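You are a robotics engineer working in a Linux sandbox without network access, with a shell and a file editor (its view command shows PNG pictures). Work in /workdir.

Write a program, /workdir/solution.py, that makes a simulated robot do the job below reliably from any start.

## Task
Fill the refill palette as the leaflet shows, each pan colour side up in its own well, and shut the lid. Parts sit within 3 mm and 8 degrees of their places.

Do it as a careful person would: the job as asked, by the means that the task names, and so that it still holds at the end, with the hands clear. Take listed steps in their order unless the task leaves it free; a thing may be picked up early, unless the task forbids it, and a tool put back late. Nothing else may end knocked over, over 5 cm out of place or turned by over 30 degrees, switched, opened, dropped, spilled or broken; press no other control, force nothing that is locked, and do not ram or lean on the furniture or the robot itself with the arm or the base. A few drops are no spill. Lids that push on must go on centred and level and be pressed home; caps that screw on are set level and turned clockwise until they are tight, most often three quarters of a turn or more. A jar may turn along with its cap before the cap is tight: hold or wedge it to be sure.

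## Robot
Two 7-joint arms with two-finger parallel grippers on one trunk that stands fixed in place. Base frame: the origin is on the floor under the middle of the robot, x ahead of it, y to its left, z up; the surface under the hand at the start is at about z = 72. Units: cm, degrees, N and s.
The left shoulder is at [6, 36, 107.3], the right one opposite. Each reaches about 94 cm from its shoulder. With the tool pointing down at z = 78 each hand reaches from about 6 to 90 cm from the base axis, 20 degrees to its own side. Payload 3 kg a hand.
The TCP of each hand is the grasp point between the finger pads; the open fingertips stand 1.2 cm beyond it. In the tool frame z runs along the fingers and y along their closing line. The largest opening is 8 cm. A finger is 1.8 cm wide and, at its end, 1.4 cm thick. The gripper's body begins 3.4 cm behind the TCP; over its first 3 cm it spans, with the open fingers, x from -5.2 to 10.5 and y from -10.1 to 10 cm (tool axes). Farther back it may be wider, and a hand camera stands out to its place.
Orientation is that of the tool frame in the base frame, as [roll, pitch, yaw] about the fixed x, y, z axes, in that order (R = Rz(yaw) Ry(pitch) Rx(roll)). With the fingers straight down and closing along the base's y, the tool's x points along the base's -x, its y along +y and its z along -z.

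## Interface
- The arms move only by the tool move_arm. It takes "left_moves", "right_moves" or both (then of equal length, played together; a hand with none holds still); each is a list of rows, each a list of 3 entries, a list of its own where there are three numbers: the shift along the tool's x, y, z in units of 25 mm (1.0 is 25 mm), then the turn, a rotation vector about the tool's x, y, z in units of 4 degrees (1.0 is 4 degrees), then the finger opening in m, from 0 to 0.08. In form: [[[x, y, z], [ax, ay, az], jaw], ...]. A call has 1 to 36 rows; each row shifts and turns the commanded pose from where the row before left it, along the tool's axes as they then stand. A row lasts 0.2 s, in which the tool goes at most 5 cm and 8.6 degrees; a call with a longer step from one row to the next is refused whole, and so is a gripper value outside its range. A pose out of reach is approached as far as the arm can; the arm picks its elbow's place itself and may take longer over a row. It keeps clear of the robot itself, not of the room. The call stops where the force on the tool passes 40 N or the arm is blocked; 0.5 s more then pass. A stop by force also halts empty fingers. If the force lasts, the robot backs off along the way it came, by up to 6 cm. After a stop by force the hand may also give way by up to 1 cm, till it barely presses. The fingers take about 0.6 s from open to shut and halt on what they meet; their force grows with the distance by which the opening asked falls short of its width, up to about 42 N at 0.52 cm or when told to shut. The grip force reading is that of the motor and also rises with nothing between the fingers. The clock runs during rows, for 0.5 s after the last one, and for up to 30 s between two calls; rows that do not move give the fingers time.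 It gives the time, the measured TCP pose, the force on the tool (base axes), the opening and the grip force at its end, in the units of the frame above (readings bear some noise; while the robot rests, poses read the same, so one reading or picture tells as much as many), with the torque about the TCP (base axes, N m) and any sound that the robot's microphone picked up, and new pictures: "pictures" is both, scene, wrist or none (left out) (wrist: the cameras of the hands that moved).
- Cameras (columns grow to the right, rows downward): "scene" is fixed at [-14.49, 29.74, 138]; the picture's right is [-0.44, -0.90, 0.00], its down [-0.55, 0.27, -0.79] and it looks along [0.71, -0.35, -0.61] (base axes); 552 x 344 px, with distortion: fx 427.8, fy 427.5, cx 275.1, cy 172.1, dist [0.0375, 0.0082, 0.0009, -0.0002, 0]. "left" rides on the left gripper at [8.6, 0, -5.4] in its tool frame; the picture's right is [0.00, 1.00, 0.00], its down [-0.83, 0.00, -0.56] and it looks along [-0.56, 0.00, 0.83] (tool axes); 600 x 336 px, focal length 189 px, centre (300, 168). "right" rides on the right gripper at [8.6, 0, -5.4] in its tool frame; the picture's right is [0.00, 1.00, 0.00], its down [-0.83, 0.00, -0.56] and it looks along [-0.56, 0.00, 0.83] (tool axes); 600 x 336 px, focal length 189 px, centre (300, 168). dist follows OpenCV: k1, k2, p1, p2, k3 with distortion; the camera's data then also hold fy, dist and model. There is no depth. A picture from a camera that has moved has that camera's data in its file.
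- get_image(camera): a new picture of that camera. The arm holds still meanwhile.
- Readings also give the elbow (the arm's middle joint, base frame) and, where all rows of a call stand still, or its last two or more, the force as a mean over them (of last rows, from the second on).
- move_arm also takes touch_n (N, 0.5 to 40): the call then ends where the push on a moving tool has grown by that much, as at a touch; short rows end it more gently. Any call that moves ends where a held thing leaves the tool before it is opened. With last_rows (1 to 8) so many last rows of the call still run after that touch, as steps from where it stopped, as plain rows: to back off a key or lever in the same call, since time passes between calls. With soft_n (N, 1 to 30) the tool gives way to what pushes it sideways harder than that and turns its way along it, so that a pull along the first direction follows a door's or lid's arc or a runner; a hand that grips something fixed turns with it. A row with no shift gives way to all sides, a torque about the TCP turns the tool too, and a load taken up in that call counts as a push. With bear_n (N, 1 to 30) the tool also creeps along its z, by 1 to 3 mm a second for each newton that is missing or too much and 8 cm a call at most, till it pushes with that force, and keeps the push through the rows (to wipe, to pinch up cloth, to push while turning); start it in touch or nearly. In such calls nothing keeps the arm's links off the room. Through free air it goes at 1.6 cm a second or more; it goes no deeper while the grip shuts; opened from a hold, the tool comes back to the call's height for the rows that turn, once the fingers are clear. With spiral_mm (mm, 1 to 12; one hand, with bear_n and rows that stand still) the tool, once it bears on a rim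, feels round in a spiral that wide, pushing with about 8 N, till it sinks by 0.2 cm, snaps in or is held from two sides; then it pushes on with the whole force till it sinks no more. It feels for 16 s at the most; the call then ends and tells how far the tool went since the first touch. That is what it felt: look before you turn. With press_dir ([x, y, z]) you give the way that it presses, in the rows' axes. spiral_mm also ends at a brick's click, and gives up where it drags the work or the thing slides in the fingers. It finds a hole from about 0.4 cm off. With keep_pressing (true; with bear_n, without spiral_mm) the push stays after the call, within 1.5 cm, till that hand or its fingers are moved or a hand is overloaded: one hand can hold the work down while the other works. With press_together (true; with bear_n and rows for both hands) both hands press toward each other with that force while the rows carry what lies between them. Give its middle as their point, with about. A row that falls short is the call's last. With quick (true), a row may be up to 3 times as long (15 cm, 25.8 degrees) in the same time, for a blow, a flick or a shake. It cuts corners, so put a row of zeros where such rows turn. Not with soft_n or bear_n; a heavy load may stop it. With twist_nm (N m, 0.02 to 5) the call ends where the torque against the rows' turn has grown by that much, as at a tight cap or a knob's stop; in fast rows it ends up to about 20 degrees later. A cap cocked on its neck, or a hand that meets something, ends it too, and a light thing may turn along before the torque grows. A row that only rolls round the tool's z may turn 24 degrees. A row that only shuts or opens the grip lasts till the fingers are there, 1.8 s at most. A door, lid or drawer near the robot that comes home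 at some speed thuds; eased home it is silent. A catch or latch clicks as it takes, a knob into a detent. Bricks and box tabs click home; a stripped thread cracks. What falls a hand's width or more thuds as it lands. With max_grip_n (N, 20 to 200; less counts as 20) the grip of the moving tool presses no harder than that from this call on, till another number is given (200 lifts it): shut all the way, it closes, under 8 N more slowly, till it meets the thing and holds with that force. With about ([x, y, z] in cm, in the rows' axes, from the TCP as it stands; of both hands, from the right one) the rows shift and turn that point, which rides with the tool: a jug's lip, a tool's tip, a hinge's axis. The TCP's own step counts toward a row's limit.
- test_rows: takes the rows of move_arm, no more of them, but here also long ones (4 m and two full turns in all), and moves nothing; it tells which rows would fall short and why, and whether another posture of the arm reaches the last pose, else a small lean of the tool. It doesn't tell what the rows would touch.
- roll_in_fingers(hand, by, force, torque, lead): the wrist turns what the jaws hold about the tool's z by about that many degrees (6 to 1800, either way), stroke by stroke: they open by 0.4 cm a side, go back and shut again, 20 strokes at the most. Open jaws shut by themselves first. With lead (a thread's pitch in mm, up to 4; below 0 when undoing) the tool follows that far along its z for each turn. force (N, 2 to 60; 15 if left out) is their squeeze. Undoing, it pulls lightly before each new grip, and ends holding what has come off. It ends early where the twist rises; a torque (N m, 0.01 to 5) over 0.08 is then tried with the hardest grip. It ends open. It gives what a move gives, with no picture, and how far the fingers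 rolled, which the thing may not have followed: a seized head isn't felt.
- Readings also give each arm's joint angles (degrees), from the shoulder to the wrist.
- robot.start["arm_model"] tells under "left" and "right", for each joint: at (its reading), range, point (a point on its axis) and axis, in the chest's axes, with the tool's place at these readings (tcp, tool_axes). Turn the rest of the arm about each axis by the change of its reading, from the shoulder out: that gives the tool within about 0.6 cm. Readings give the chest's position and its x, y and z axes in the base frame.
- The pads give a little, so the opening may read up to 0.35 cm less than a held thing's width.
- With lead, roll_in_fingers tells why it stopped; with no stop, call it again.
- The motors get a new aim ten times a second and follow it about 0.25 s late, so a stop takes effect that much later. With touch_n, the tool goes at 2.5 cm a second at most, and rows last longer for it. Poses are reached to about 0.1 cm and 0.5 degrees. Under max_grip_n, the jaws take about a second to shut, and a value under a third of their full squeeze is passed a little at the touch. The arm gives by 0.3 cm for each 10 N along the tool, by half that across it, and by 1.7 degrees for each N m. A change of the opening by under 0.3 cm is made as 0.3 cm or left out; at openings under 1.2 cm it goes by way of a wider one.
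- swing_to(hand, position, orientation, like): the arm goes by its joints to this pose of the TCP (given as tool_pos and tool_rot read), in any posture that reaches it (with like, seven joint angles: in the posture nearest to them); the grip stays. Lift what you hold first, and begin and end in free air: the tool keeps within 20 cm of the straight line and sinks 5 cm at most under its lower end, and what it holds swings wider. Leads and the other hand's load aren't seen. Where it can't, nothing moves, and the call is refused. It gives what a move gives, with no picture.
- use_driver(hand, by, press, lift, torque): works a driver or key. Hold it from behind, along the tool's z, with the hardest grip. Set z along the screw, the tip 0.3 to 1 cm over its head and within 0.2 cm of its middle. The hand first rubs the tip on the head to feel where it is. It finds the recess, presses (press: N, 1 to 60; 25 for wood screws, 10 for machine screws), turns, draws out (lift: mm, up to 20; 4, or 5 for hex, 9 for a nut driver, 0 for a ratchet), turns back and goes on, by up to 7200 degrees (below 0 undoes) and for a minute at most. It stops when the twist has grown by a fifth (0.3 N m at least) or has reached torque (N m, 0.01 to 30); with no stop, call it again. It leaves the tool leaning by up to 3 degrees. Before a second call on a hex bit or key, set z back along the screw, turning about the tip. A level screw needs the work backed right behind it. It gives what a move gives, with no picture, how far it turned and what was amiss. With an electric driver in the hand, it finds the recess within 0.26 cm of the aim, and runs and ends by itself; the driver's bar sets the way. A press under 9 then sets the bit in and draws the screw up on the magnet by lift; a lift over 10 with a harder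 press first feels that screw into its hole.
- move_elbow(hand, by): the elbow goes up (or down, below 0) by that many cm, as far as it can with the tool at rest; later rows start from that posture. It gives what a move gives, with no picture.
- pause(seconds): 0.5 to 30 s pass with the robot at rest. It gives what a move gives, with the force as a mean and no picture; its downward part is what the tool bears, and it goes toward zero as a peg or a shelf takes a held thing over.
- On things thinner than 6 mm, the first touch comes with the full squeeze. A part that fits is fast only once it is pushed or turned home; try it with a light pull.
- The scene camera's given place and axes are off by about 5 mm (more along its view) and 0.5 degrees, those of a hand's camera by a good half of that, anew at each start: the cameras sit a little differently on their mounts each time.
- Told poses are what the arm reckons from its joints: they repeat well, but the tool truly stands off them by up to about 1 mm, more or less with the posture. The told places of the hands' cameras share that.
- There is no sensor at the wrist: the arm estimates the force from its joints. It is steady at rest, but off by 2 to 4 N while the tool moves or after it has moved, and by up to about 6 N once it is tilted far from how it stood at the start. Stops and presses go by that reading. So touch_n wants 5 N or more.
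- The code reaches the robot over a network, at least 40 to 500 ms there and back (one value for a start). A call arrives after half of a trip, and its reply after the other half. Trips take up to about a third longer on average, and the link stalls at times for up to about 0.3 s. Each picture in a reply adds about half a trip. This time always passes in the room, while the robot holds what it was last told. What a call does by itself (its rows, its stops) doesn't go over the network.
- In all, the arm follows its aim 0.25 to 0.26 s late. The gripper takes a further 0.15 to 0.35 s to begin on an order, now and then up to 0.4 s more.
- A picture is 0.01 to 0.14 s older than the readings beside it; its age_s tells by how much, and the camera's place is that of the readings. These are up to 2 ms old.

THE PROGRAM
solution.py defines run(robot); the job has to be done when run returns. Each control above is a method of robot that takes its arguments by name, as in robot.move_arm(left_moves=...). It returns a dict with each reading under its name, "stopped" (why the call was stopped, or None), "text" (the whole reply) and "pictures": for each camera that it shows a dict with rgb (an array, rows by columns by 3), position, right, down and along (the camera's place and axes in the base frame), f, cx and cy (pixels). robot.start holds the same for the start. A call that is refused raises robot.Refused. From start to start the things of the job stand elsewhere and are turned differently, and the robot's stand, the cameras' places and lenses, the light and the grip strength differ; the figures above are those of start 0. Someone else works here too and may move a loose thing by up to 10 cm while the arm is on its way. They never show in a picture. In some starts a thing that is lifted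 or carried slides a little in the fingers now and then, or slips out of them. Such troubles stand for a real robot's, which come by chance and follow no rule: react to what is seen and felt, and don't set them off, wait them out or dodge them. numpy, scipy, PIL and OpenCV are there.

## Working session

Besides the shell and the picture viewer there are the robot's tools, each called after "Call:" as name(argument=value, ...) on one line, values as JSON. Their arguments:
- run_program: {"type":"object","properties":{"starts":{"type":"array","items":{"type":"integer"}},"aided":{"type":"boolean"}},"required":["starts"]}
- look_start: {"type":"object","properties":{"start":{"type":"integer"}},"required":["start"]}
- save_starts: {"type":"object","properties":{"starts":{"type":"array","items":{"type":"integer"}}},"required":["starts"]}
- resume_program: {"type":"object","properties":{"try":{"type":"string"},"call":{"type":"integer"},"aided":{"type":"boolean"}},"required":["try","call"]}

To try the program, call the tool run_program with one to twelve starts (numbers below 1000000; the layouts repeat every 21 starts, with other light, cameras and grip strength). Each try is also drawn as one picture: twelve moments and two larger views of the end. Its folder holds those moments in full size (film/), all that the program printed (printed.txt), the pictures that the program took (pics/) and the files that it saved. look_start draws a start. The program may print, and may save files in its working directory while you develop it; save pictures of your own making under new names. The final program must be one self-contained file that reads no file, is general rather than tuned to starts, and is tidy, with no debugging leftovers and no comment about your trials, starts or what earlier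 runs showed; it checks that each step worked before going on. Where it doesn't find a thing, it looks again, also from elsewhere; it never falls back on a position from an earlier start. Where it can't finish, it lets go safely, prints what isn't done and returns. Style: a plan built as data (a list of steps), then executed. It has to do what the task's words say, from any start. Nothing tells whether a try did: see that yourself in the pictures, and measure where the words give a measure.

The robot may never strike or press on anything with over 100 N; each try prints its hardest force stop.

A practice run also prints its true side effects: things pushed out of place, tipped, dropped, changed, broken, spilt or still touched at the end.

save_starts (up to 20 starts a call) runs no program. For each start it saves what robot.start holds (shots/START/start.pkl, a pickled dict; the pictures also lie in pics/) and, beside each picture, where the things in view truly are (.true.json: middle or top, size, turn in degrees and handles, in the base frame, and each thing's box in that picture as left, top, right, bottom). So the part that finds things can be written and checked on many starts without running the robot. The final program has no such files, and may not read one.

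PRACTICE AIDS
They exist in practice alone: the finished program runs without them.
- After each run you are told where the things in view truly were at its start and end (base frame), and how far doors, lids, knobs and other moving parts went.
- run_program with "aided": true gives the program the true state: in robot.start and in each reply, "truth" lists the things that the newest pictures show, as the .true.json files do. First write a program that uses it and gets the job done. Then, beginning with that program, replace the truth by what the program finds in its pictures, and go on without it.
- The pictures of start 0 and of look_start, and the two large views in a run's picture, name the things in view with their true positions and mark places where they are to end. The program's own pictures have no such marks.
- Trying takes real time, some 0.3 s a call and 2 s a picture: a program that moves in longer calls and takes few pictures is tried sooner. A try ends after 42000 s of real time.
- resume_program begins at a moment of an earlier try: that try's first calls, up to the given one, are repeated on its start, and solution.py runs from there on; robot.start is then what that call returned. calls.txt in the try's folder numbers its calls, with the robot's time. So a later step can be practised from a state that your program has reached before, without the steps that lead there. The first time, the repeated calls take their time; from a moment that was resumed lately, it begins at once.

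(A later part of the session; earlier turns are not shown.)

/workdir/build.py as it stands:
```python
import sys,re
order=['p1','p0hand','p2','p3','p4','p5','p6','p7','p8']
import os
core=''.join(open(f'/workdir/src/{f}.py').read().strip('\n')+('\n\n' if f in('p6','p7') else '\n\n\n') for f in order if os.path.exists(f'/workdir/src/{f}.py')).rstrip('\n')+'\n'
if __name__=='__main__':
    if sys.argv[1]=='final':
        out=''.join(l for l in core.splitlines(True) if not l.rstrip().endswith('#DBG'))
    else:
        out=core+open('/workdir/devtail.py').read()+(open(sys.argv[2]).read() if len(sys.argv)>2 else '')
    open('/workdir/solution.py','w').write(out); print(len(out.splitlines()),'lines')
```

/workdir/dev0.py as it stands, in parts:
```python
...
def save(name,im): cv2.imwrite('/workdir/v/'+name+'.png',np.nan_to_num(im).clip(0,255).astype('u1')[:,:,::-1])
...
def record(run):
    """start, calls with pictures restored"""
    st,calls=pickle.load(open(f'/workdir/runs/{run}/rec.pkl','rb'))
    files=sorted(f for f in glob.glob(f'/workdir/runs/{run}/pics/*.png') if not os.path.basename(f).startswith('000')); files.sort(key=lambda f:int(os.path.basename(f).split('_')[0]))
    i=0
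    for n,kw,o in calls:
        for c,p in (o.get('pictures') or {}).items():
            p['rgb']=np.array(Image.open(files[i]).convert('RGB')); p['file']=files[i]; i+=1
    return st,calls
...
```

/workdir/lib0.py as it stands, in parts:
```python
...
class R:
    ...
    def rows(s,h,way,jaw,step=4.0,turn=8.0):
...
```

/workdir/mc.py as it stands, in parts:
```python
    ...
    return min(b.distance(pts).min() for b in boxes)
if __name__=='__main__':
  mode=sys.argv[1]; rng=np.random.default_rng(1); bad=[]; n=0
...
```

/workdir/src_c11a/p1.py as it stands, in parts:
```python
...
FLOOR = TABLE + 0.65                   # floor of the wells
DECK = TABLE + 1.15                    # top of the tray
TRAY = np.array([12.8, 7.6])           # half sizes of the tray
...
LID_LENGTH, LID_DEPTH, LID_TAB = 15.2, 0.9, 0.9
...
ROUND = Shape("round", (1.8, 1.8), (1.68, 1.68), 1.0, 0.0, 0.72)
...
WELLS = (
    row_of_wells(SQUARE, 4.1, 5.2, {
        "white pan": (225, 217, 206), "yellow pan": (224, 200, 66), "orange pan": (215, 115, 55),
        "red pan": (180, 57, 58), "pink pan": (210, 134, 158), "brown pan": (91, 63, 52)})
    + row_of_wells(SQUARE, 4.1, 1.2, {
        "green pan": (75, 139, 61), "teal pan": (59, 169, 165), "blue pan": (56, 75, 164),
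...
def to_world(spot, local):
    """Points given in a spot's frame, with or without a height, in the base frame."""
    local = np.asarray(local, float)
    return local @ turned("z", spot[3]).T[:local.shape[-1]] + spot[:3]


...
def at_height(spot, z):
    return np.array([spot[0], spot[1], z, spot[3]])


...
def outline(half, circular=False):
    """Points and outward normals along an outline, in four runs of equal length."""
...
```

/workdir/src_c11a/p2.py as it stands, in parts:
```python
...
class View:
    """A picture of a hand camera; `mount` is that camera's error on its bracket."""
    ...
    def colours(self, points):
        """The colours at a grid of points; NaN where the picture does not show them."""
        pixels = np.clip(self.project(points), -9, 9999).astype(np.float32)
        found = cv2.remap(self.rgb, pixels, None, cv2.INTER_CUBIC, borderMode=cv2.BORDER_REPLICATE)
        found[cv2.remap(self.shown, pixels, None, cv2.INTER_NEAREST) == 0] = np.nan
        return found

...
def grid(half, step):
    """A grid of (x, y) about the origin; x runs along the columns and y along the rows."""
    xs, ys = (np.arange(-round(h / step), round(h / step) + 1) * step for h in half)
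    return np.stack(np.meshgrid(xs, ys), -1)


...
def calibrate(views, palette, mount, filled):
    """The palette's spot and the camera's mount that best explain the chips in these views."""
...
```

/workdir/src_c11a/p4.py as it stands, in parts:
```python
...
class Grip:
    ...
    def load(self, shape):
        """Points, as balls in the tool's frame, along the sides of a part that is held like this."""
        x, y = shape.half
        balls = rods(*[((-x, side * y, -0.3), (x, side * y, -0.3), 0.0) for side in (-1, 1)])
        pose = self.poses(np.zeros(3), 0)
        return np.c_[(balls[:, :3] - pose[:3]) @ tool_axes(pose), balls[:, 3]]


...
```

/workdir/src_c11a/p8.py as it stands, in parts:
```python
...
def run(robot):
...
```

Call:
run_program(starts=[108,109,110,111,112,113,114,115,116,117,118,119])

```text
start 108: the program ran to its end; ended at 1072 s after 472 calls; force stops 1, the hardest at 40 N; side effects: none; picture: runs/041_start108/film.png
truly, at the start (base frame, cm): refill palette middle [56.3, 3.7, 72.6], turned -110.0 degrees; white eyeshadow pan middle [57.3, -21.5, 72.5], turned -50.0 degrees; yellow eyeshadow pan middle [78.5, 9.6, 72.5], turned 108.0 degrees; orange eyeshadow pan middle [39.4, -10.4, 72.5], turned -136.0 degrees; red eyeshadow pan middle [83.8, 8.6, 72.5], turned 34.0 degrees; pink eyeshadow pan middle [77.1, -24.9, 72.5], turned -136.0 degrees; brown eyeshadow pan middle [77.5, -7.9, 72.5], turned -71.0 degrees; green eyeshadow pan middle [73.8, 2.4, 72.5], turned -7.0 degrees; teal eyeshadow pan middle [41.5, -17.1, 72.5], turned -176.0 degrees; blue eyeshadow pan middle [82.9, -14.4, 72.5], turned -51.0 degrees; purple eyeshadow pan middle [53.8, -16.5, 72.5], turned -172.0 degrees; grey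 eyeshadow pan middle [73.8, -17.7, 72.5], turned -77.0 degrees; black eyeshadow pan middle [71.1, -8.8, 72.5], turned -34.0 degrees; highlighter pan middle [29.0, -16.4, 72.5], turned -15.0 degrees; rose blush pan middle [30.8, 0.1, 72.5], turned 22.0 degrees; peach blush pan middle [40.4, 8.8, 72.5], turned -54.0 degrees
truly, at the end (base frame, cm): refill palette middle [56.6, 4.7, 72.6], turned -110.0 degrees; white eyeshadow pan middle [65.0, 12.5, 73.2], turned 160.0 degrees; yellow eyeshadow pan middle [63.6, 8.6, 73.2], turned -110.0 degrees; orange eyeshadow pan middle [62.2, 4.8, 73.2], turned -110.0 degrees; red eyeshadow pan middle [60.8, 0.9, 73.2], turned 160.0 degrees; pink eyeshadow pan middle [59.4, -2.9, 73.2], turned -110.0 degrees; brown eyeshadow pan middle [58.0, -6.8, 73.2], turned 160.0 degrees; green eyeshadow pan middle [61.3, 13.8, 73.2], turned -20.0 degrees; teal eyeshadow pan middle [59.8, 10.0, 73.1], turned 160.0 degrees; blue eyeshadow pan middle [58.4, 6.2, 73.2], turned -20.0 degrees; purple eyeshadow pan middle [57.0, 2.3, 73.2], turned 160.0 degrees; grey eyeshadow pan middle [55.6, -1.5, 73.2], turned -110.0 degrees; black eyeshadow pan middle [54.3, -5.4, 73.2], turned -20.0 degrees; highlighter pan middle [56.8, 13.9, 73.1], turned -20.0 degrees; rose blush pan middle [54.8, 8.4, 73.1], turned 17.0 degrees; peach blush pan middle [52.8, 2.9, 73.1], turned -58.0 degrees
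The palette is filled and its lid is shut.

start 109: the program ran to its end; ended at 1214 s after 607 calls; force stops 0; side effects: none; picture: runs/041_start109/film.png
truly, at the start (base frame, cm): refill palette middle [47.2, -12.6, 72.6], turned -85.0 degrees; white eyeshadow pan middle [65.8, 9.1, 72.5], turned 166.0 degrees; yellow eyeshadow pan middle [62.4, -10.3, 72.5], turned -140.0 degrees; orange eyeshadow pan middle [79.6, -22.8, 72.5], turned -79.0 degrees; red eyeshadow pan middle [75.7, -7.4, 72.5], turned -84.0 degrees; pink eyeshadow pan middle [61.8, -23.7, 72.5], turned -179.0 degrees; brown eyeshadow pan middle [78.7, 15.1, 72.5], turned 25.0 degrees; green eyeshadow pan middle [65.3, -2.0, 72.5], turned 102.0 degrees; teal eyeshadow pan middle [77.6, 7.7, 72.5], turned 43.0 degrees; blue eyeshadow pan middle [60.8, 8.3, 72.5], turned -84.0 degrees; purple eyeshadow pan middle [61.5, 2.9, 72.5], turned 104.0 degrees; grey eyeshadow pan middle [61.2, 14.5, 72.5], turned 93.0 degrees; black eyeshadow pan middle [85.2, 12.3, 72.5], turned -38.0 degrees; highlighter pan middle [47.0, 6.8, 72.5], turned 160.0 degrees; rose blush pan middle [40.0, 6.1, 72.5], turned 92.0 degrees; peach blush pan middle [32.6, -22.4, 72.5], turned 123.0 degrees
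truly, at the end (base frame, cm): refill palette middle [47.0, -11.6, 72.6], turned -85.0 degrees; white eyeshadow pan middle [51.2, -1.0, 73.2], turned 5.0 degrees; yellow eyeshadow pan middle [51.6, -5.1, 73.2], turned 95.0 degrees; orange eyeshadow pan middle [52.0, -9.1, 73.2], turned -85.0 degrees; red eyeshadow pan middle [52.4, -13.2, 73.2], turned -175.0 degrees; pink eyeshadow pan middle [52.7, -17.3, 73.2], turned 5.0 degrees; brown eyeshadow pan middle [53.2, -21.4, 73.2], turned 5.0 degrees; green eyeshadow pan middle [47.3, -1.3, 73.2], turned 95.0 degrees; teal eyeshadow pan middle [47.6, -5.4, 73.2], turned 5.0 degrees; blue eyeshadow pan middle [48.0, -9.5, 73.2], turned 5.0 degrees; purple eyeshadow pan middle [48.3, -13.6, 73.2], turned 95.0 degrees; grey eyeshadow pan middle [48.7, -17.6, 73.2], turned 95.0 degrees; black eyeshadow pan middle [49.1, -21.7, 73.2], turned 5.0 degrees; highlighter pan middle [43.3, -3.3, 73.1], turned 164.0 degrees; rose blush pan middle [43.7, -9.0, 73.1], turned 53.0 degrees; peach blush pan middle [44.3, -14.8, 73.1], turned 127.0 degrees
The palette is filled and its lid is shut.

start 110: the program ran to its end; ended at 1248 s after 673 calls; force stops 0; side effects: none; picture: runs/041_start110/film.png
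truly, at the start (base frame, cm): refill palette middle [55.9, -7.8, 72.6], turned -170.0 degrees; white eyeshadow pan middle [76.4, -10.3, 72.5], turned -155.0 degrees; yellow eyeshadow pan middle [71.5, 5.8, 72.5], turned -11.0 degrees; orange eyeshadow pan middle [63.2, 8.9, 72.5], turned -120.0 degrees; red eyeshadow pan middle [80.8, -3.5, 72.5], turned 54.0 degrees; pink eyeshadow pan middle [85.2, 3.0, 72.5], turned 104.0 degrees; brown eyeshadow pan middle [88.5, 8.0, 72.5], turned -16.0 degrees; green eyeshadow pan middle [82.4, -17.1, 72.5], turned -173.0 degrees; teal eyeshadow pan middle [48.5, -22.3, 72.5], turned 166.0 degrees; blue eyeshadow pan middle [50.7, 6.2, 72.5], turned -5.0 degrees; purple eyeshadow pan middle [51.2, 14.7, 72.5], turned 160.0 degrees; grey eyeshadow pan middle [58.1, 12.4, 72.5], turned 8.0 degrees; black eyeshadow pan middle [68.6, -22.5, 72.5], turned 159.0 degrees; highlighter pan middle [31.5, -9.3, 72.5], turned -39.0 degrees; rose blush pan middle [37.7, -4.9, 72.5], turned -4.0 degrees; peach blush pan middle [44.8, 10.2, 72.5], turned 65.0 degrees
truly, at the end (base frame, cm): refill palette middle [56.4, -7.5, 72.6], turned -170.0 degrees; white eyeshadow pan middle [67.3, -10.9, 73.2], turned -80.0 degrees; yellow eyeshadow pan middle [63.3, -11.6, 73.2], turned 10.0 degrees; orange eyeshadow pan middle [59.2, -12.3, 73.2], turned -170.0 degrees; red eyeshadow pan middle [55.2, -13.0, 73.2], turned 10.0 degrees; pink eyeshadow pan middle [51.2, -13.6, 73.2], turned 100.0 degrees; brown eyeshadow pan middle [47.1, -14.3, 73.2], turned 10.0 degrees; green eyeshadow pan middle [66.7, -6.9, 73.2], turned -170.0 degrees; teal eyeshadow pan middle [62.7, -7.6, 73.2], turned 100.0 degrees; blue eyeshadow pan middle [58.6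, -8.3, 73.2], turned 10.0 degrees; purple eyeshadow pan middle [54.6, -9.0, 73.2], turned -170.0 degrees; grey eyeshadow pan middle [50.5, -9.7, 73.2], turned 10.0 degrees; black eyeshadow pan middle [46.4, -10.4, 73.2], turned -170.0 degrees; highlighter pan middle [64.5, -3.0, 73.1], turned -14.0 degrees; rose blush pan middle [58.8, -4.0, 73.1], turned 35.0 degrees; peach blush pan middle [53.0, -5.0, 73.1], turned 59.0 degrees
The palette is filled and its lid is shut.

start 111: the program ran to its end; ended at 1307 s after 603 calls; force stops 0; side effects: none; picture: runs/041_start111/film.png
truly, at the start (base frame, cm): refill palette middle [50.6, -10.9, 72.6], turned 33.0 degrees; white eyeshadow pan middle [71.4, -7.6, 72.5], turned -20.0 degrees; yellow eyeshadow pan middle [81.1, -9.7, 72.5], turned -161.0 degrees; orange eyeshadow pan middle [49.8, 16.1, 72.5], turned -139.0 degrees; red eyeshadow pan middle [70.7, 2.8, 72.5], turned -52.0 degrees; pink eyeshadow pan middle [69.3, -21.5, 72.5], turned 130.0 degrees; brown eyeshadow pan middle [43.0, 10.3, 72.5], turned -24.0 degrees; green eyeshadow pan middle [50.6, 7.3, 72.5], turned 137.0 degrees; teal eyeshadow pan middle [83.1, -2.5, 72.5], turned 23.0 degrees; blue eyeshadow pan middle [78.2, 9.5, 72.5], turned -170.0 degrees; purple eyeshadow pan middle [57.6, 9.6, 72.5], turned -134.0 degrees; grey eyeshadow pan middle [73.0, 15.1, 72.5], turned 120.0 degrees; black eyeshadow pan middle [66.6, 7.9, 72.5], turned 66.0 degrees; highlighter pan middle [28.9, -16.4, 72.5], turned -134.0 degrees; rose blush pan middle [36.2, 8.4, 72.5], turned -104.0 degrees; peach blush pan middle [28.3, 6.3, 72.5], turned 88.0 degrees
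truly, at the end (base frame, cm): refill palette middle [50.1, -11.2, 72.6], turned 34.0 degrees; white eyeshadow pan middle [38.8, -12.6, 73.2], turned -56.0 degrees; yellow eyeshadow pan middle [42.2, -10.2, 73.2], turned -56.0 degrees; orange eyeshadow pan middle [45.5, -8.0, 73.2], turned 124.0 degrees; red eyeshadow pan middle [49.0, -5.8, 73.2], turned -56.0 degrees; pink eyeshadow pan middle [52.4, -3.5, 73.2], turned -56.0 degrees; brown eyeshadow pan middle [55.9, -1.2, 73.2], turned 124.0 degrees; green eyeshadow pan middle [40.9, -15.9, 73.2], turned -146.0 degrees; teal eyeshadow pan middle [44.3, -13.6, 73.2], turned 34.0 degrees; blue eyeshadow pan middle [47.8, -11.4, 73.2], turned 123.0 degrees; purple eyeshadow pan middle [51.2, -9.1, 73.2], turned 124.0 degrees; grey eyeshadow pan middle [54.6, -6.8, 73.2], turned 33.0 degrees; black eyeshadow pan middle [58.1, -4.6, 73.2], turned 34.0 degrees; highlighter pan middle [44.6, -18.5, 73.1], turned -119.0 degrees; rose blush pan middle [49.4, -15.3, 73.1], turned -115.0 degrees; peach blush pan middle [54.2, -12.1, 73.1], turned 77.0 degrees
The palette is filled and its lid is shut.

start 112: the program ran to its end; ended at 1264 s after 588 calls; force stops 0; side effects: none; picture: runs/041_start112/film.png
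truly, at the start (base frame, cm): refill palette middle [58.2, 14.5, 72.6], turned -40.0 degrees; white eyeshadow pan middle [69.0, 25.5, 72.5], turned 162.0 degrees; yellow eyeshadow pan middle [82.1, 31.0, 72.5], turned 154.0 degrees; orange eyeshadow pan middle [53.7, -6.8, 72.5], turned 86.0 degrees; red eyeshadow pan middle [89.2, 41.1, 72.5], turned 2.0 degrees; pink eyeshadow pan middle [82.5, 10.2, 72.5], turned 146.0 degrees; brown eyeshadow pan middle [85.4, 21.5, 72.5], turned 132.0 degrees; green eyeshadow pan middle [75.8, 28.3, 72.5], turned 40.0 degrees; teal eyeshadow pan middle [79.5, 22.3, 72.5], turned 83.0 degrees; blue eyeshadow pan middle [80.4, 15.5, 72.5], turned 97.0 degrees; purple eyeshadow pan middle [77.5, 5.8, 72.5], turned -125.0 degrees; grey eyeshadow pan middle [74.4, 46.5, 72.5], turned -116.0 degrees; black eyeshadow pan middle [72.0, 31.2, 72.5], turned -10.0 degrees; highlighter pan middle [37.0, -0.7, 72.5], turned -91.0 degrees; rose blush pan middle [68.8, -4.1, 72.5], turned -21.0 degrees; peach blush pan middle [46.2, 6.1, 72.5], turned 42.0 degrees
truly, at the end (base frame, cm): refill palette middle [57.8, 14.9, 72.6], turned -40.0 degrees; white eyeshadow pan middle [53.2, 25.5, 73.2], turned 140.0 degrees; yellow eyeshadow pan middle [56.4, 22.9, 73.2], turned 140.0 degrees; orange eyeshadow pan middle [59.6, 20.2, 73.2], turned 140.0 degrees; red eyeshadow pan middle [62.7, 17.6, 73.2], turned -40.0 degrees; pink eyeshadow pan middle [65.8, 14.9, 73.2], turned 140.0 degrees; brown eyeshadow pan middle [68.9, 12.2, 73.2], turned 140.0 degrees; green eyeshadow pan middle [50.6, 22.4, 73.2], turned 50.0 degrees; teal eyeshadow pan middle [53.8, 19.8, 73.2], turned 140.0 degrees; blue eyeshadow pan middle [56.9, 17.1,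 73.2], turned 140.0 degrees; purple eyeshadow pan middle [60.0, 14.5, 73.2], turned -130.0 degrees; grey eyeshadow pan middle [63.2, 11.9, 73.2], turned -130.0 degrees; black eyeshadow pan middle [66.4, 9.2, 73.2], turned 140.0 degrees; highlighter pan middle [49.1, 18.2, 73.1], turned -86.0 degrees; rose blush pan middle [53.6, 14.4, 73.1], turned -16.0 degrees; peach blush pan middle [58.0, 10.8, 73.1], turned 45.0 degrees
The palette is filled and its lid is shut.

start 113: the program ran to its end; ended at 1913 s after 855 calls; force stops 0; side effects: none; picture: runs/041_start113/film.png
truly, at the start (base frame, cm): refill palette middle [57.9, -6.0, 72.6], turned 180.0 degrees; white eyeshadow pan middle [86.0, -8.7, 72.5], turned -8.0 degrees; yellow eyeshadow pan middle [77.5, 1.0, 72.5], turned -57.0 degrees; orange eyeshadow pan middle [78.6, 16.5, 72.5], turned -120.0 degrees; red eyeshadow pan middle [50.3, 7.4, 72.5], turned -158.0 degrees; pink eyeshadow pan middle [76.6, -13.7, 72.5], turned 21.0 degrees; brown eyeshadow pan middle [72.6, -20.5, 72.5], turned 82.0 degrees; green eyeshadow pan middle [59.4, -22.8, 72.5], turned -128.0 degrees; teal eyeshadow pan middle [85.8, -1.0, 72.5], turned -170.0 degrees; blue eyeshadow pan middle [83.9, -21.7, 72.5], turned 16.0 degrees; purple eyeshadow pan middle [84.3, 11.9, 72.5], turned -88.0 degrees; grey eyeshadow pan middle [86.7, 4.3, 72.5], turned -58.0 degrees; black eyeshadow pan middle [72.8, 4.8, 72.5], turned 98.0 degrees; highlighter pan middle [34.5, -20.4, 72.5], turned 87.0 degrees; rose blush pan middle [66.9, 10.1, 72.5], turned 33.0 degrees; peach blush pan middle [58.6, 9.3, 72.5], turned 80.0 degrees
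truly, at the end (base frame, cm): refill palette middle [59.1, -6.1, 72.6], turned 180.0 degrees; white eyeshadow pan middle [69.3, -11.3, 73.2], turned 0.0 degrees; yellow eyeshadow pan middle [65.2, -11.3, 73.2], turned -90.0 degrees; orange eyeshadow pan middle [61.2, -11.3, 73.2], turned -90.0 degrees; red eyeshadow pan middle [57.1, -11.2, 73.2], turned -90.0 degrees; pink eyeshadow pan middle [53.0, -11.3, 73.2], turned 90.0 degrees; brown eyeshadow pan middle [48.9, -11.2, 73.2], turned 90.0 degrees; green eyeshadow pan middle [69.4, -7.3, 73.2], turned -90.0 degrees; teal eyeshadow pan middle [65.3, -7.3, 73.2], turned 180.0 degrees; blue eyeshadow pan middle [61.2, -7.3, 73.2], turned 90.0 degrees; purple eyeshadow pan middle [57.1, -7.3, 73.2], turned 0.0 degrees; grey eyeshadow pan middle [53.0, -7.3, 73.2], turned 0.0 degrees; black eyeshadow pan middle [48.8, -7.2, 73.2], turned 90.0 degrees; highlighter pan middle [67.8, -3.1, 73.1], turned 117.0 degrees; rose blush pan middle [62.0, -3.1, 73.1], turned 33.0 degrees; peach blush pan middle [56.3, -3.0, 73.1], turned 80.0 degrees
The palette is filled and its lid is shut.

start 114: the program ran to its end; ended at 997 s after 517 calls; force stops 0; side effects: none; picture: runs/041_start114/film.png
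truly, at the start (base frame, cm): refill palette middle [51.6, 1.9, 72.6], turned 176.0 degrees; white eyeshadow pan middle [83.2, -3.3, 72.5], turned 174.0 degrees; yellow eyeshadow pan middle [52.6, 16.2, 72.5], turned -116.0 degrees; orange eyeshadow pan middle [80.5, 7.7, 72.5], turned 36.0 degrees; red eyeshadow pan middle [53.7, 21.6, 72.5], turned 40.0 degrees; pink eyeshadow pan middle [64.8, -15.2, 72.5], turned -131.0 degrees; brown eyeshadow pan middle [71.9, 19.4, 72.5], turned -14.0 degrees; green eyeshadow pan middle [70.6, -0.1, 72.5], turned 95.0 degrees; teal eyeshadow pan middle [70.5, -8.0, 72.5], turned 165.0 degrees; blue eyeshadow pan middle [74.9, 8.6, 72.5], turned -110.0 degrees; purple eyeshadow pan middle [88.6, 15.9, 72.5], turned 111.0 degrees; grey eyeshadow pan middle [59.9, 16.0, 72.5], turned 140.0 degrees; black eyeshadow pan middle [74.4, -16.0, 72.5], turned -69.0 degrees; highlighter pan middle [30.2, -6.7, 72.5], turned 179.0 degrees; rose blush pan middle [27.1, 2.0, 72.5], turned 7.0 degrees; peach blush pan middle [25.6, -13.4, 72.5], turned 77.0 degrees
truly, at the end (base frame, cm): refill palette middle [52.4, 1.8, 72.6], turned 176.0 degrees; white eyeshadow pan middle [62.2, -4.0, 73.2], turned 177.0 degrees; yellow eyeshadow pan middle [58.1, -3.7, 73.2], turned -94.0 degrees; orange eyeshadow pan middle [54.1, -3.5, 73.2], turned -4.0 degrees; red eyeshadow pan middle [49.9, -3.2, 73.2], turned 86.0 degrees; pink eyeshadow pan middle [45.9, -2.9, 73.2], turned -94.0 degrees; brown eyeshadow pan middle [41.8, -2.7, 73.2], turned -4.0 degrees; green eyeshadow pan middle [62.5, 0.0, 73.2], turned 86.0 degrees; teal eyeshadow pan middle [58.4, 0.2, 73.2], turned 86.0 degrees; blue eyeshadow pan middle [54.3, 0.5, 73.2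], turned -94.0 degrees; purple eyeshadow pan middle [50.3, 0.8, 73.2], turned 86.0 degrees; grey eyeshadow pan middle [46.2, 1.0, 73.2], turned 176.0 degrees; black eyeshadow pan middle [42.0, 1.2, 73.2], turned -4.0 degrees; highlighter pan middle [61.3, 4.3, 73.1], turned 146.0 degrees; rose blush pan middle [55.4, 4.7, 73.1], turned 3.0 degrees; peach blush pan middle [49.7, 5.0, 73.1], turned 73.0 degrees
The palette is filled and its lid is shut.

start 115: the program ran to its end; ended at 1153 s after 680 calls; force stops 0; side effects: none; picture: runs/041_start115/film.png
truly, at the start (base frame, cm): refill palette middle [53.1, -10.8, 72.6], turned 81.0 degrees; white eyeshadow pan middle [84.5, -0.4, 72.5], turned -3.0 degrees; yellow eyeshadow pan middle [77.5, 0.7, 72.5], turned -55.0 degrees; orange eyeshadow pan middle [52.7, 10.6, 72.5], turned 67.0 degrees; red eyeshadow pan middle [82.2, -13.0, 72.5], turned 79.0 degrees; pink eyeshadow pan middle [86.9, -22.7, 72.5], turned -44.0 degrees; brown eyeshadow pan middle [67.2, -14.6, 72.5], turned 123.0 degrees; green eyeshadow pan middle [68.3, -3.0, 72.5], turned -157.0 degrees; teal eyeshadow pan middle [86.9, 4.5, 72.5], turned -71.0 degrees; blue eyeshadow pan middle [75.0, -10.4, 72.5], turned 111.0 degrees; purple eyeshadow pan middle [82.1, 13.9, 72.5], turned -144.0 degrees; grey eyeshadow pan middle [61.6, 12.1, 72.5], turned -13.0 degrees; black eyeshadow pan middle [78.8, -22.6, 72.5], turned 95.0 degrees; highlighter pan middle [37.4, -4.7, 72.5], turned 76.0 degrees; rose blush pan middle [30.1, 3.5, 72.5], turned -73.0 degrees; peach blush pan middle [30.2, -7.4, 72.5], turned 13.0 degrees
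truly, at the end (base frame, cm): refill palette middle [53.1, -11.5, 72.6], turned 81.0 degrees; white eyeshadow pan middle [46.3, -20.8, 73.2], turned 81.0 degrees; yellow eyeshadow pan middle [46.9, -16.7, 73.2], turned 81.0 degrees; orange eyeshadow pan middle [47.6, -12.7, 73.2], turned 81.0 degrees; red eyeshadow pan middle [48.3, -8.6, 73.2], turned -99.0 degrees; pink eyeshadow pan middle [48.9, -4.6, 73.2], turned -9.0 degrees; brown eyeshadow pan middle [49.6, -0.5, 73.2], turned 171.0 degrees; green eyeshadow pan middle [50.2, -21.4, 73.2], turned 171.0 degrees; teal eyeshadow pan middle [50.9, -17.4, 73.2], turned -9.0 degrees; blue eyeshadow pan middle [51.5, -13.4, 73.2], turned 81.0 degrees; purple eyeshadow pan middle [52.2, -9.3, 73.2], turned 81.0 degrees; grey eyeshadow pan middle [52.9, -5.3, 73.2], turned -9.0 degrees; black eyeshadow pan middle [53.5, -1.2, 73.2], turned 81.0 degrees; highlighter pan middle [54.6, -20.6, 73.1], turned 53.0 degrees; rose blush pan middle [55.5, -14.9, 73.1], turned -72.0 degrees; peach blush pan middle [56.5, -9.1, 73.1], turned 3.0 degrees
The palette is filled and its lid is shut.

start 116: the program ran to its end; ended at 1309 s after 745 calls; force stops 1, the hardest at 40 N; side effects: none; picture: runs/041_start116/film.png
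truly, at the start (base frame, cm): refill palette middle [50.5, 1.2, 72.6], turned -180.0 degrees; white eyeshadow pan middle [73.2, -5.0, 72.5], turned -26.0 degrees; yellow eyeshadow pan middle [81.2, 20.4, 72.5], turned -13.0 degrees; orange eyeshadow pan middle [71.3, 19.3, 72.5], turned -27.0 degrees; red eyeshadow pan middle [79.7, -9.8, 72.5], turned 156.0 degrees; pink eyeshadow pan middle [80.5, -1.5, 72.5], turned -23.0 degrees; brown eyeshadow pan middle [87.2, 10.9, 72.5], turned 141.0 degrees; green eyeshadow pan middle [71.2, 9.1, 72.5], turned -137.0 degrees; teal eyeshadow pan middle [76.5, -16.6, 72.5], turned 89.0 degrees; blue eyeshadow pan middle [55.1, -11.4, 72.5], turned 159.0 degrees; purple eyeshadow pan middle [68.5, -9.8, 72.5], turned 86.0 degrees; grey eyeshadow pan middle [56.0, 13.7, 72.5], turned -15.0 degrees; black eyeshadow pan middle [56.5, -16.5, 72.5], turned 137.0 degrees; highlighter pan middle [35.2, 12.4, 72.5], turned -9.0 degrees; rose blush pan middle [32.5, 19.3, 72.5], turned -83.0 degrees; peach blush pan middle [26.2, -0.1, 72.5], turned -170.0 degrees
truly, at the end (base frame, cm): refill palette middle [51.2, 1.4, 72.6], turned -180.0 degrees; white eyeshadow pan middle [61.5, -3.8, 73.2], turned -90.0 degrees; yellow eyeshadow pan middle [57.4, -3.8, 73.2], turned 0.0 degrees; orange eyeshadow pan middle [53.3, -3.8, 73.2], turned 0.0 degrees; red eyeshadow pan middle [49.2, -3.9, 73.2], turned 90.0 degrees; pink eyeshadow pan middle [45.1, -3.8, 73.2], turned 0.0 degrees; brown eyeshadow pan middle [41.0, -3.8, 73.2], turned 90.0 degrees; green eyeshadow pan middle [61.5, 0.3, 73.2], turned -180.0 degrees; teal eyeshadow pan middle [57.4, 0.2, 73.2], turned 90.0 degrees; blue eyeshadow pan middle [53.3, 0.2, 73.2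], turned -180.0 degrees; purple eyeshadow pan middle [49.2, 0.2, 73.2], turned 90.0 degrees; grey eyeshadow pan middle [45.1, 0.2, 73.2], turned 0.0 degrees; black eyeshadow pan middle [41.0, 0.2, 73.2], turned -180.0 degrees; highlighter pan middle [59.9, 4.4, 73.1], turned -9.0 degrees; rose blush pan middle [54.2, 4.4, 73.1], turned 23.0 degrees; peach blush pan middle [48.3, 4.4, 73.1], turned -170.0 degrees
The palette is filled and its lid is shut.

start 117: the program ran to its end; ended at 1070 s after 696 calls; force stops 1, the hardest at 40 N; side effects: none; picture: runs/041_start117/film.png
truly, at the start (base frame, cm): refill palette middle [49.6, -2.8, 72.6], turned -170.0 degrees; white eyeshadow pan middle [60.6, 20.9, 72.5], turned -146.0 degrees; yellow eyeshadow pan middle [65.0, 13.0, 72.5], turned 86.0 degrees; orange eyeshadow pan middle [77.7, -3.7, 72.5], turned 33.0 degrees; red eyeshadow pan middle [54.0, 14.1, 72.5], turned -92.0 degrees; pink eyeshadow pan middle [57.0, -18.0, 72.5], turned 73.0 degrees; brown eyeshadow pan middle [79.2, 6.4, 72.5], turned -40.0 degrees; green eyeshadow pan middle [87.9, 7.6, 72.5], turned -66.0 degrees; teal eyeshadow pan middle [72.8, 19.5, 72.5], turned 116.0 degrees; blue eyeshadow pan middle [69.9, 3.8, 72.5], turned 26.0 degrees; purple eyeshadow pan middle [66.5, -17.4, 72.5], turned -37.0 degrees; grey eyeshadow pan middle [74.5, 12.8, 72.5], turned 150.0 degrees; black eyeshadow pan middle [76.5, 1.4, 72.5], turned -92.0 degrees; highlighter pan middle [24.5, 4.5, 72.5], turned -104.0 degrees; rose blush pan middle [27.4, -3.1, 72.5], turned 46.0 degrees; peach blush pan middle [45.7, 11.1, 72.5], turned 172.0 degrees
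truly, at the end (base frame, cm): refill palette middle [50.1, -2.5, 72.6], turned -170.0 degrees; white eyeshadow pan middle [61.1, -5.9, 73.2], turned -170.0 degrees; yellow eyeshadow pan middle [57.1, -6.6, 73.2], turned 100.0 degrees; orange eyeshadow pan middle [53.1, -7.3, 73.2], turned 10.0 degrees; red eyeshadow pan middle [49.0, -8.0, 73.2], turned -80.0 degrees; pink eyeshadow pan middle [45.0, -8.7, 73.2], turned 100.0 degrees; brown eyeshadow pan middle [40.9, -9.4, 73.2], turned -80.0 degrees; green eyeshadow pan middle [60.4, -1.9, 73.2], turned 10.0 degrees; teal eyeshadow pan middle [56.4, -2.7, 73.2], turned 100.0 degrees; blue eyeshadow pan middle [52.4, -3.3, 73.2], turned 10.0 degrees; purple eyeshadow pan middle [48.3, -4.1, 73.2], turned 10.0 degrees; grey eyeshadow pan middle [44.3, -4.7, 73.2], turned -170.0 degrees; black eyeshadow pan middle [40.3, -5.5, 73.2], turned -80.0 degrees; highlighter pan middle [58.1, 2.0, 73.1], turned -139.0 degrees; rose blush pan middle [52.5, 0.9, 73.1], turned 39.0 degrees; peach blush pan middle [46.8, -0.1, 73.1], turned 167.0 degrees
The palette is filled and its lid is shut.

start 118: the program ran to its end; ended at 1120 s after 621 calls; force stops 0; side effects: none; picture: runs/041_start118/film.png
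truly, at the start (base frame, cm): refill palette middle [51.6, -6.6, 72.6], turned -178.0 degrees; white eyeshadow pan middle [50.1, 5.4, 72.5], turned 148.0 degrees; yellow eyeshadow pan middle [48.0, -21.6, 72.5], turned 106.0 degrees; orange eyeshadow pan middle [73.6, 3.5, 72.5], turned 85.0 degrees; red eyeshadow pan middle [76.0, -11.8, 72.5], turned 154.0 degrees; pink eyeshadow pan middle [63.2, 6.9, 72.5], turned -152.0 degrees; brown eyeshadow pan middle [81.8, -7.2, 72.5], turned -34.0 degrees; green eyeshadow pan middle [68.4, -2.4, 72.5], turned -112.0 degrees; teal eyeshadow pan middle [74.7, 13.1, 72.5], turned -131.0 degrees; blue eyeshadow pan middle [65.4, -17.9, 72.5], turned -172.0 degrees; purple eyeshadow pan middle [82.0, 10.3, 72.5], turned -145.0 degrees; grey eyeshadow pan middle [47.2, 10.4, 72.5], turned 109.0 degrees; black eyeshadow pan middle [70.2, -15.6, 72.5], turned 83.0 degrees; highlighter pan middle [32.8, -25.4, 72.5], turned -48.0 degrees; rose blush pan middle [40.0, 10.4, 72.5], turned 20.0 degrees; peach blush pan middle [31.1, -9.2, 72.5], turned -91.0 degrees
truly, at the end (base frame, cm): refill palette middle [52.3, -6.5, 72.6], turned -178.0 degrees; white eyeshadow pan middle [62.7, -11.4, 73.2], turned -178.0 degrees; yellow eyeshadow pan middle [58.6, -11.5, 73.2], turned 91.0 degrees; orange eyeshadow pan middle [54.5, -11.6, 73.2], turned 2.0 degrees; red eyeshadow pan middle [50.4, -11.7, 73.2], turned 92.0 degrees; pink eyeshadow pan middle [46.3, -11.8, 73.2], turned -178.0 degrees; brown eyeshadow pan middle [42.2, -11.9, 73.2], turned -88.0 degrees; green eyeshadow pan middle [62.6, -7.3, 73.2], turned -179.0 degrees; teal eyeshadow pan middle [58.5, -7.4, 73.2], turned -88.0 degrees; blue eyeshadow pan middle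 [54.4, -7.6, 73.2], turned -88.0 degrees; purple eyeshadow pan middle [50.3, -7.7, 73.2], turned -178.0 degrees; grey eyeshadow pan middle [46.2, -7.8, 73.2], turned 92.0 degrees; black eyeshadow pan middle [42.0, -7.9, 73.2], turned 2.0 degrees; highlighter pan middle [60.9, -3.2, 73.1], turned -45.0 degrees; rose blush pan middle [55.1, -3.4, 73.1], turned 22.0 degrees; peach blush pan middle [49.3, -3.5, 73.1], turned -89.0 degrees
The palette is filled and its lid is shut.

start 119: the program ran to its end; ended at 1268 s after 667 calls; force stops 0; side effects: none; picture: runs/041_start119/film.png
truly, at the start (base frame, cm): refill palette middle [62.9, 6.4, 72.6], turned -130.0 degrees; white eyeshadow pan middle [73.2, -6.6, 72.5], turned 170.0 degrees; yellow eyeshadow pan middle [72.2, 28.9, 72.5], turned 139.0 degrees; orange eyeshadow pan middle [62.1, -12.2, 72.5], turned 74.0 degrees; red eyeshadow pan middle [83.3, 33.5, 72.5], turned 180.0 degrees; pink eyeshadow pan middle [88.4, 16.3, 72.5], turned -115.0 degrees; brown eyeshadow pan middle [63.2, 29.2, 72.5], turned 31.0 degrees; green eyeshadow pan middle [67.7, 31.4, 72.5], turned -151.0 degrees; teal eyeshadow pan middle [87.1, 44.5, 72.5], turned -61.0 degrees; blue eyeshadow pan middle [77.2, -2.9, 72.5], turned 131.0 degrees; purple eyeshadow pan middle [54.5, 16.4, 72.5], turned 64.0 degrees; grey eyeshadow pan middle [82.7, 3.7, 72.5], turned 163.0 degrees; black eyeshadow pan middle [81.7, 22.7, 72.5], turned -47.0 degrees; highlighter pan middle [35.4, 4.4, 72.5], turned 83.0 degrees; rose blush pan middle [57.8, -21.2, 72.5], turned 38.0 degrees; peach blush pan middle [48.6, -10.8, 72.5], turned -90.0 degrees
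truly, at the end (base frame, cm): refill palette middle [63.3, 7.0, 72.6], turned -130.0 degrees; white eyeshadow pan middle [73.8, 11.5, 73.2], turned 140.0 degrees; yellow eyeshadow pan middle [71.2, 8.4, 73.2], turned 140.0 degrees; orange eyeshadow pan middle [68.6, 5.2, 73.2], turned 50.0 degrees; red eyeshadow pan middle [65.9, 2.1, 73.2], turned 140.0 degrees; pink eyeshadow pan middle [63.4, -1.1, 73.2], turned -130.0 degrees; brown eyeshadow pan middle [60.7, -4.2, 73.2], turned 50.0 degrees; green eyeshadow pan middle [70.8, 14.1, 73.2], turned -130.0 degrees; teal eyeshadow pan middle [68.2, 11.0, 73.2], turned -130.0 degrees; blue eyeshadow pan middle [65.5, 7.8, 73.2], turned 140.0 degrees; purple eyeshadow pan middle [62.9, 4.7, 73.2], turned 50.0 degrees; grey eyeshadow pan middle [60.2, 1.5, 73.2], turned -130.0 degrees; black eyeshadow pan middle [57.7, -1.6, 73.2], turned -40.0 degrees; highlighter pan middle [66.6, 15.5, 73.1], turned 88.0 degrees; rose blush pan middle [62.9, 11.1, 73.1], turned 58.0 degrees; peach blush pan middle [59.2, 6.7, 73.1], turned -85.0 degrees
The palette is filled and its lid is shut.
```

```bash
cd /workdir && cp solution.py sol_final_041.py && ls runs/041_start108 && ls runs/041_start108/pics | tail -16 && cat runs/041_start108/pics/$(ls runs/041_start108/pics | grep json | tail -1) && tail -22 runs/041_start108/calls.txt | cut -c1-220; head -8 dev0.py; grep -n "class View" -A40 src/p2.py
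```

```text
calls.txt
film
film.png
pics
printed.txt
solution.py
488_left.json
488_left.png
496_left.json
496_left.png
499_left.json
499_left.png
501_left.json
501_left.png
503_left.json
503_left.png
506_left.json
506_left.png
522_left.json
522_left.png
524_left.json
524_left.png
{"position": [59.56, 15.48, 99.66], "right": [0.9665, -0.2565, -0.0089], "down": [-0.2071, -0.7999, 0.5632], "along": [-0.1516, -0.5425, -0.8263], "f": 189.1, "cx": 300.0, "cy": 168.0, "age_s": 0.111}451 1006.5 s get_image
452 1008.5 s swing_to
453 1011.8 s move_arm
454 1012.2 s get_image
455 1021.9 s move_arm
456 1023.6 s swing_to
457 1030.5 s move_arm
458 1032.2 s move_arm
459 1033.8 s swing_to
460 1035.6 s move_arm
461 1038.1 s move_arm
462 1048.1 s move_arm
463 1052.2 s move_arm
464 1054.5 s move_arm
465 1055.6 s move_arm
466 1057.5 s move_arm
467 1059.7 s move_arm
468 1062.0 s move_arm
469 1062.5 s get_image
470 1066.5 s move_arm
471 1066.9 s get_image
472 1071.6 s move_arm
import sys,pickle,time,os
from build import core
exec(compile(core+open('/workdir/devtail.py').read(),'core','exec'))
from vis0 import survey,load
np.set_printoptions(suppress=True,linewidth=200,precision=2)
TR=pickle.load(open('/workdir/v/truth.pkl','rb'))
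def views_of(S,tags,mount=np.zeros(6)): return [View(S[t],S[t]['reading'][S[t]['cam']+'_width'],mount) for t in tags]
SV=['s0','s1','s2','s3','s4','s5']
11:class View:
12-    """A picture of a hand camera; `mount` is that camera's error on its bracket."""
13-
14-    def __init__(self, picture, opening, mount):
15-        self.rgb = np.asarray(picture["rgb"], np.float32)
16-        self.focal = picture["f"]
17-        self.centre = np.array([picture["cx"], picture["cy"]]) - 0.5
18-        left, _, right = np.linalg.svd(np.array([picture[k] for k in ("right", "down", "along")]).T)
19-        self.told = np.array(picture["position"], float), left @ right
20-        self.remount(mount)
21-        self.shown = self.beside_fingers(opening)
22-
23-    def remount(self, mount):
24-        position, axes = self.told
25-        self.position = position + axes @ mount[:3]
26-        self.axes = axes @ Rotation.from_rotvec(mount[3:], degrees=True).as_matrix()
27-
28-    def beside_fingers(self, opening):
29-        """The pixels that the gripper does not cover."""
30-        shown = np.ones(self.rgb.shape[:2], np.uint8)
31-        for side in (-1, 1):
32-            for block in FINGER_BLOCKS:
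33-                corners = np.array([[x, side * (opening / 2 + y), z] for x, y, z in block])
34-                local = (corners - CAMERA) @ CAMERA_AXES
35-                pixels = local[:, :2] / local[:, 2:] * self.focal + self.centre
36-                cv2.fillConvexPoly(shown, cv2.convexHull(pixels.round().astype(np.int32)), 0)
37-        shown[int(0.92 * len(shown)):] = 0
38-        return shown
39-
40-    def project(self, points):
41-        local = (points - self.position) @ self.axes
42-        return local[..., :2] / np.maximum(local[..., 2:], 1e-3) * self.focal + self.centre
43-
44-    def ray(self, pixels):
45-        local = np.concatenate([(pixels - self.centre) / self.focal, np.ones_like(pixels[..., :1])], -1)
46-        return unit(local @ self.axes.T)
47-
48-    def colours(self, points):
49-        """The colours at a grid of points; NaN where the picture does not show them."""
50-        pixels = np.clip(self.project(points), -9, 9999).astype(np.float32)
51-        found = cv2.remap(self.rgb, pixels, None, cv2.INTER_CUBIC, borderMode=cv2.BORDER_REPLICATE)
```

```bash
cd /workdir && cat > chk.py <<'E'
from dev0 import *
import json,glob
def views(run):
    fs=sorted((f for f in glob.glob(f'/workdir/runs/{run}/pics/*.png') if not os.path.basename(f).startswith('000')),key=lambda f:int(os.path.basename(f).split('_')[0]))
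    out=[]
    for f in fs:
        p=json.load(open(f[:-4]+'.json')); p['rgb']=np.array(Image.open(f).convert('RGB')); out.append((f,p))
    return out
def sheet(run,pal0,pal):
    P=views(run); pal=np.array([pal[0],pal[1],FLOOR,pal[2]],float); pal0=np.array([pal0[0],pal0[1],FLOOR,pal0[2]],float)
    mounts={}
    for cam in ('left','right'):
        early=[View(p,8.0,np.zeros(6)) for f,p in P[:19] if cam in f][:11 if cam=='left' else 5]
        r=calibrate(early,pal0,np.zeros(6),set()) if early else None
        mounts[cam]=r[1] if r else np.zeros(6)
    V=[View(p,8.0,mounts['left' if 'left' in f else 'right']) for f,p in P[-6:]]
    step=0.06; G=grid((14.2,9.2),step)
    def img(v,z): return v.colours(to_world(at_height(pal,z),G))[::-1]
    ims=[img(v,73.6) for v in V[:4]]
    order=np.argsort([np.isnan(i[len(i)//2:]).mean()+0.002*np.linalg.norm(v.position[:2]-pal[:2]) for i,v in zip(ims,V)])
    a=np.ascontiguousarray(np.nan_to_num(ims[order[0]]).clip(0,255).astype('u1'))
    def px(p): return (int(round(a.shape[1]/2-0.5+p[0]/step)),int(round(a.shape[0]/2-0.5-p[1]/step)))
    for w in WELLS:
        for p in outline(w.shape.half,w.shape is ROUND)[0][::3]: cv2.circle(a,px(p+w.place),0,(0,255,0),-1)
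    out=[a]
    for v in V[4:]:
        b=np.ascontiguousarray(np.nan_to_num(img(v,DECK+LID_DEPTH)).clip(0,255).astype('u1'))
        for p in outline(TRAY)[0]: cv2.circle(b,px(p),1,(255,0,0),-1)
        out.append(b)
    cv2.putText(a,run[4:],(2,12),0,0.45,(255,255,0),1)
    return np.hstack(out)
if __name__=='__main__':
    D=eval(open(sys.argv[2]).read()); rows=[sheet(f'{sys.argv[1]}_start{s}',*v) for s,v in D.items()]
    for k in range(0,len(rows),4): save(f'c{k//4}',np.vstack(rows[k:k+4]))
E
cat > v/p041.txt <<'E'
{108:((56.3,3.7,-110),(56.6,4.7,-110)),109:((47.2,-12.6,-85),(47.0,-11.6,-85)),110:((55.9,-7.8,-170),(56.4,-7.5,-170)),111:((50.6,-10.9,33),(50.1,-11.2,33.6)),
112:((58.2,14.5,-40),(57.8,14.9,-40)),113:((57.9,-6.0,180),(59.1,-6.1,180)),114:((51.6,1.9,176),(52.4,1.8,176.4)),115:((53.1,-10.8,81),(53.1,-11.5,81)),
116:((50.5,1.2,180),(51.2,1.4,180)),117:((49.6,-2.8,-170),(50.1,-2.5,-170)),118:((51.6,-6.6,-178),(52.3,-6.5,-178.4)),119:((62.9,6.4,-130),(63.3,7.0,-130))}
E
python chk.py 041 v/p041.txt 2>&1 | tail -5
```

```text
(no output)
```

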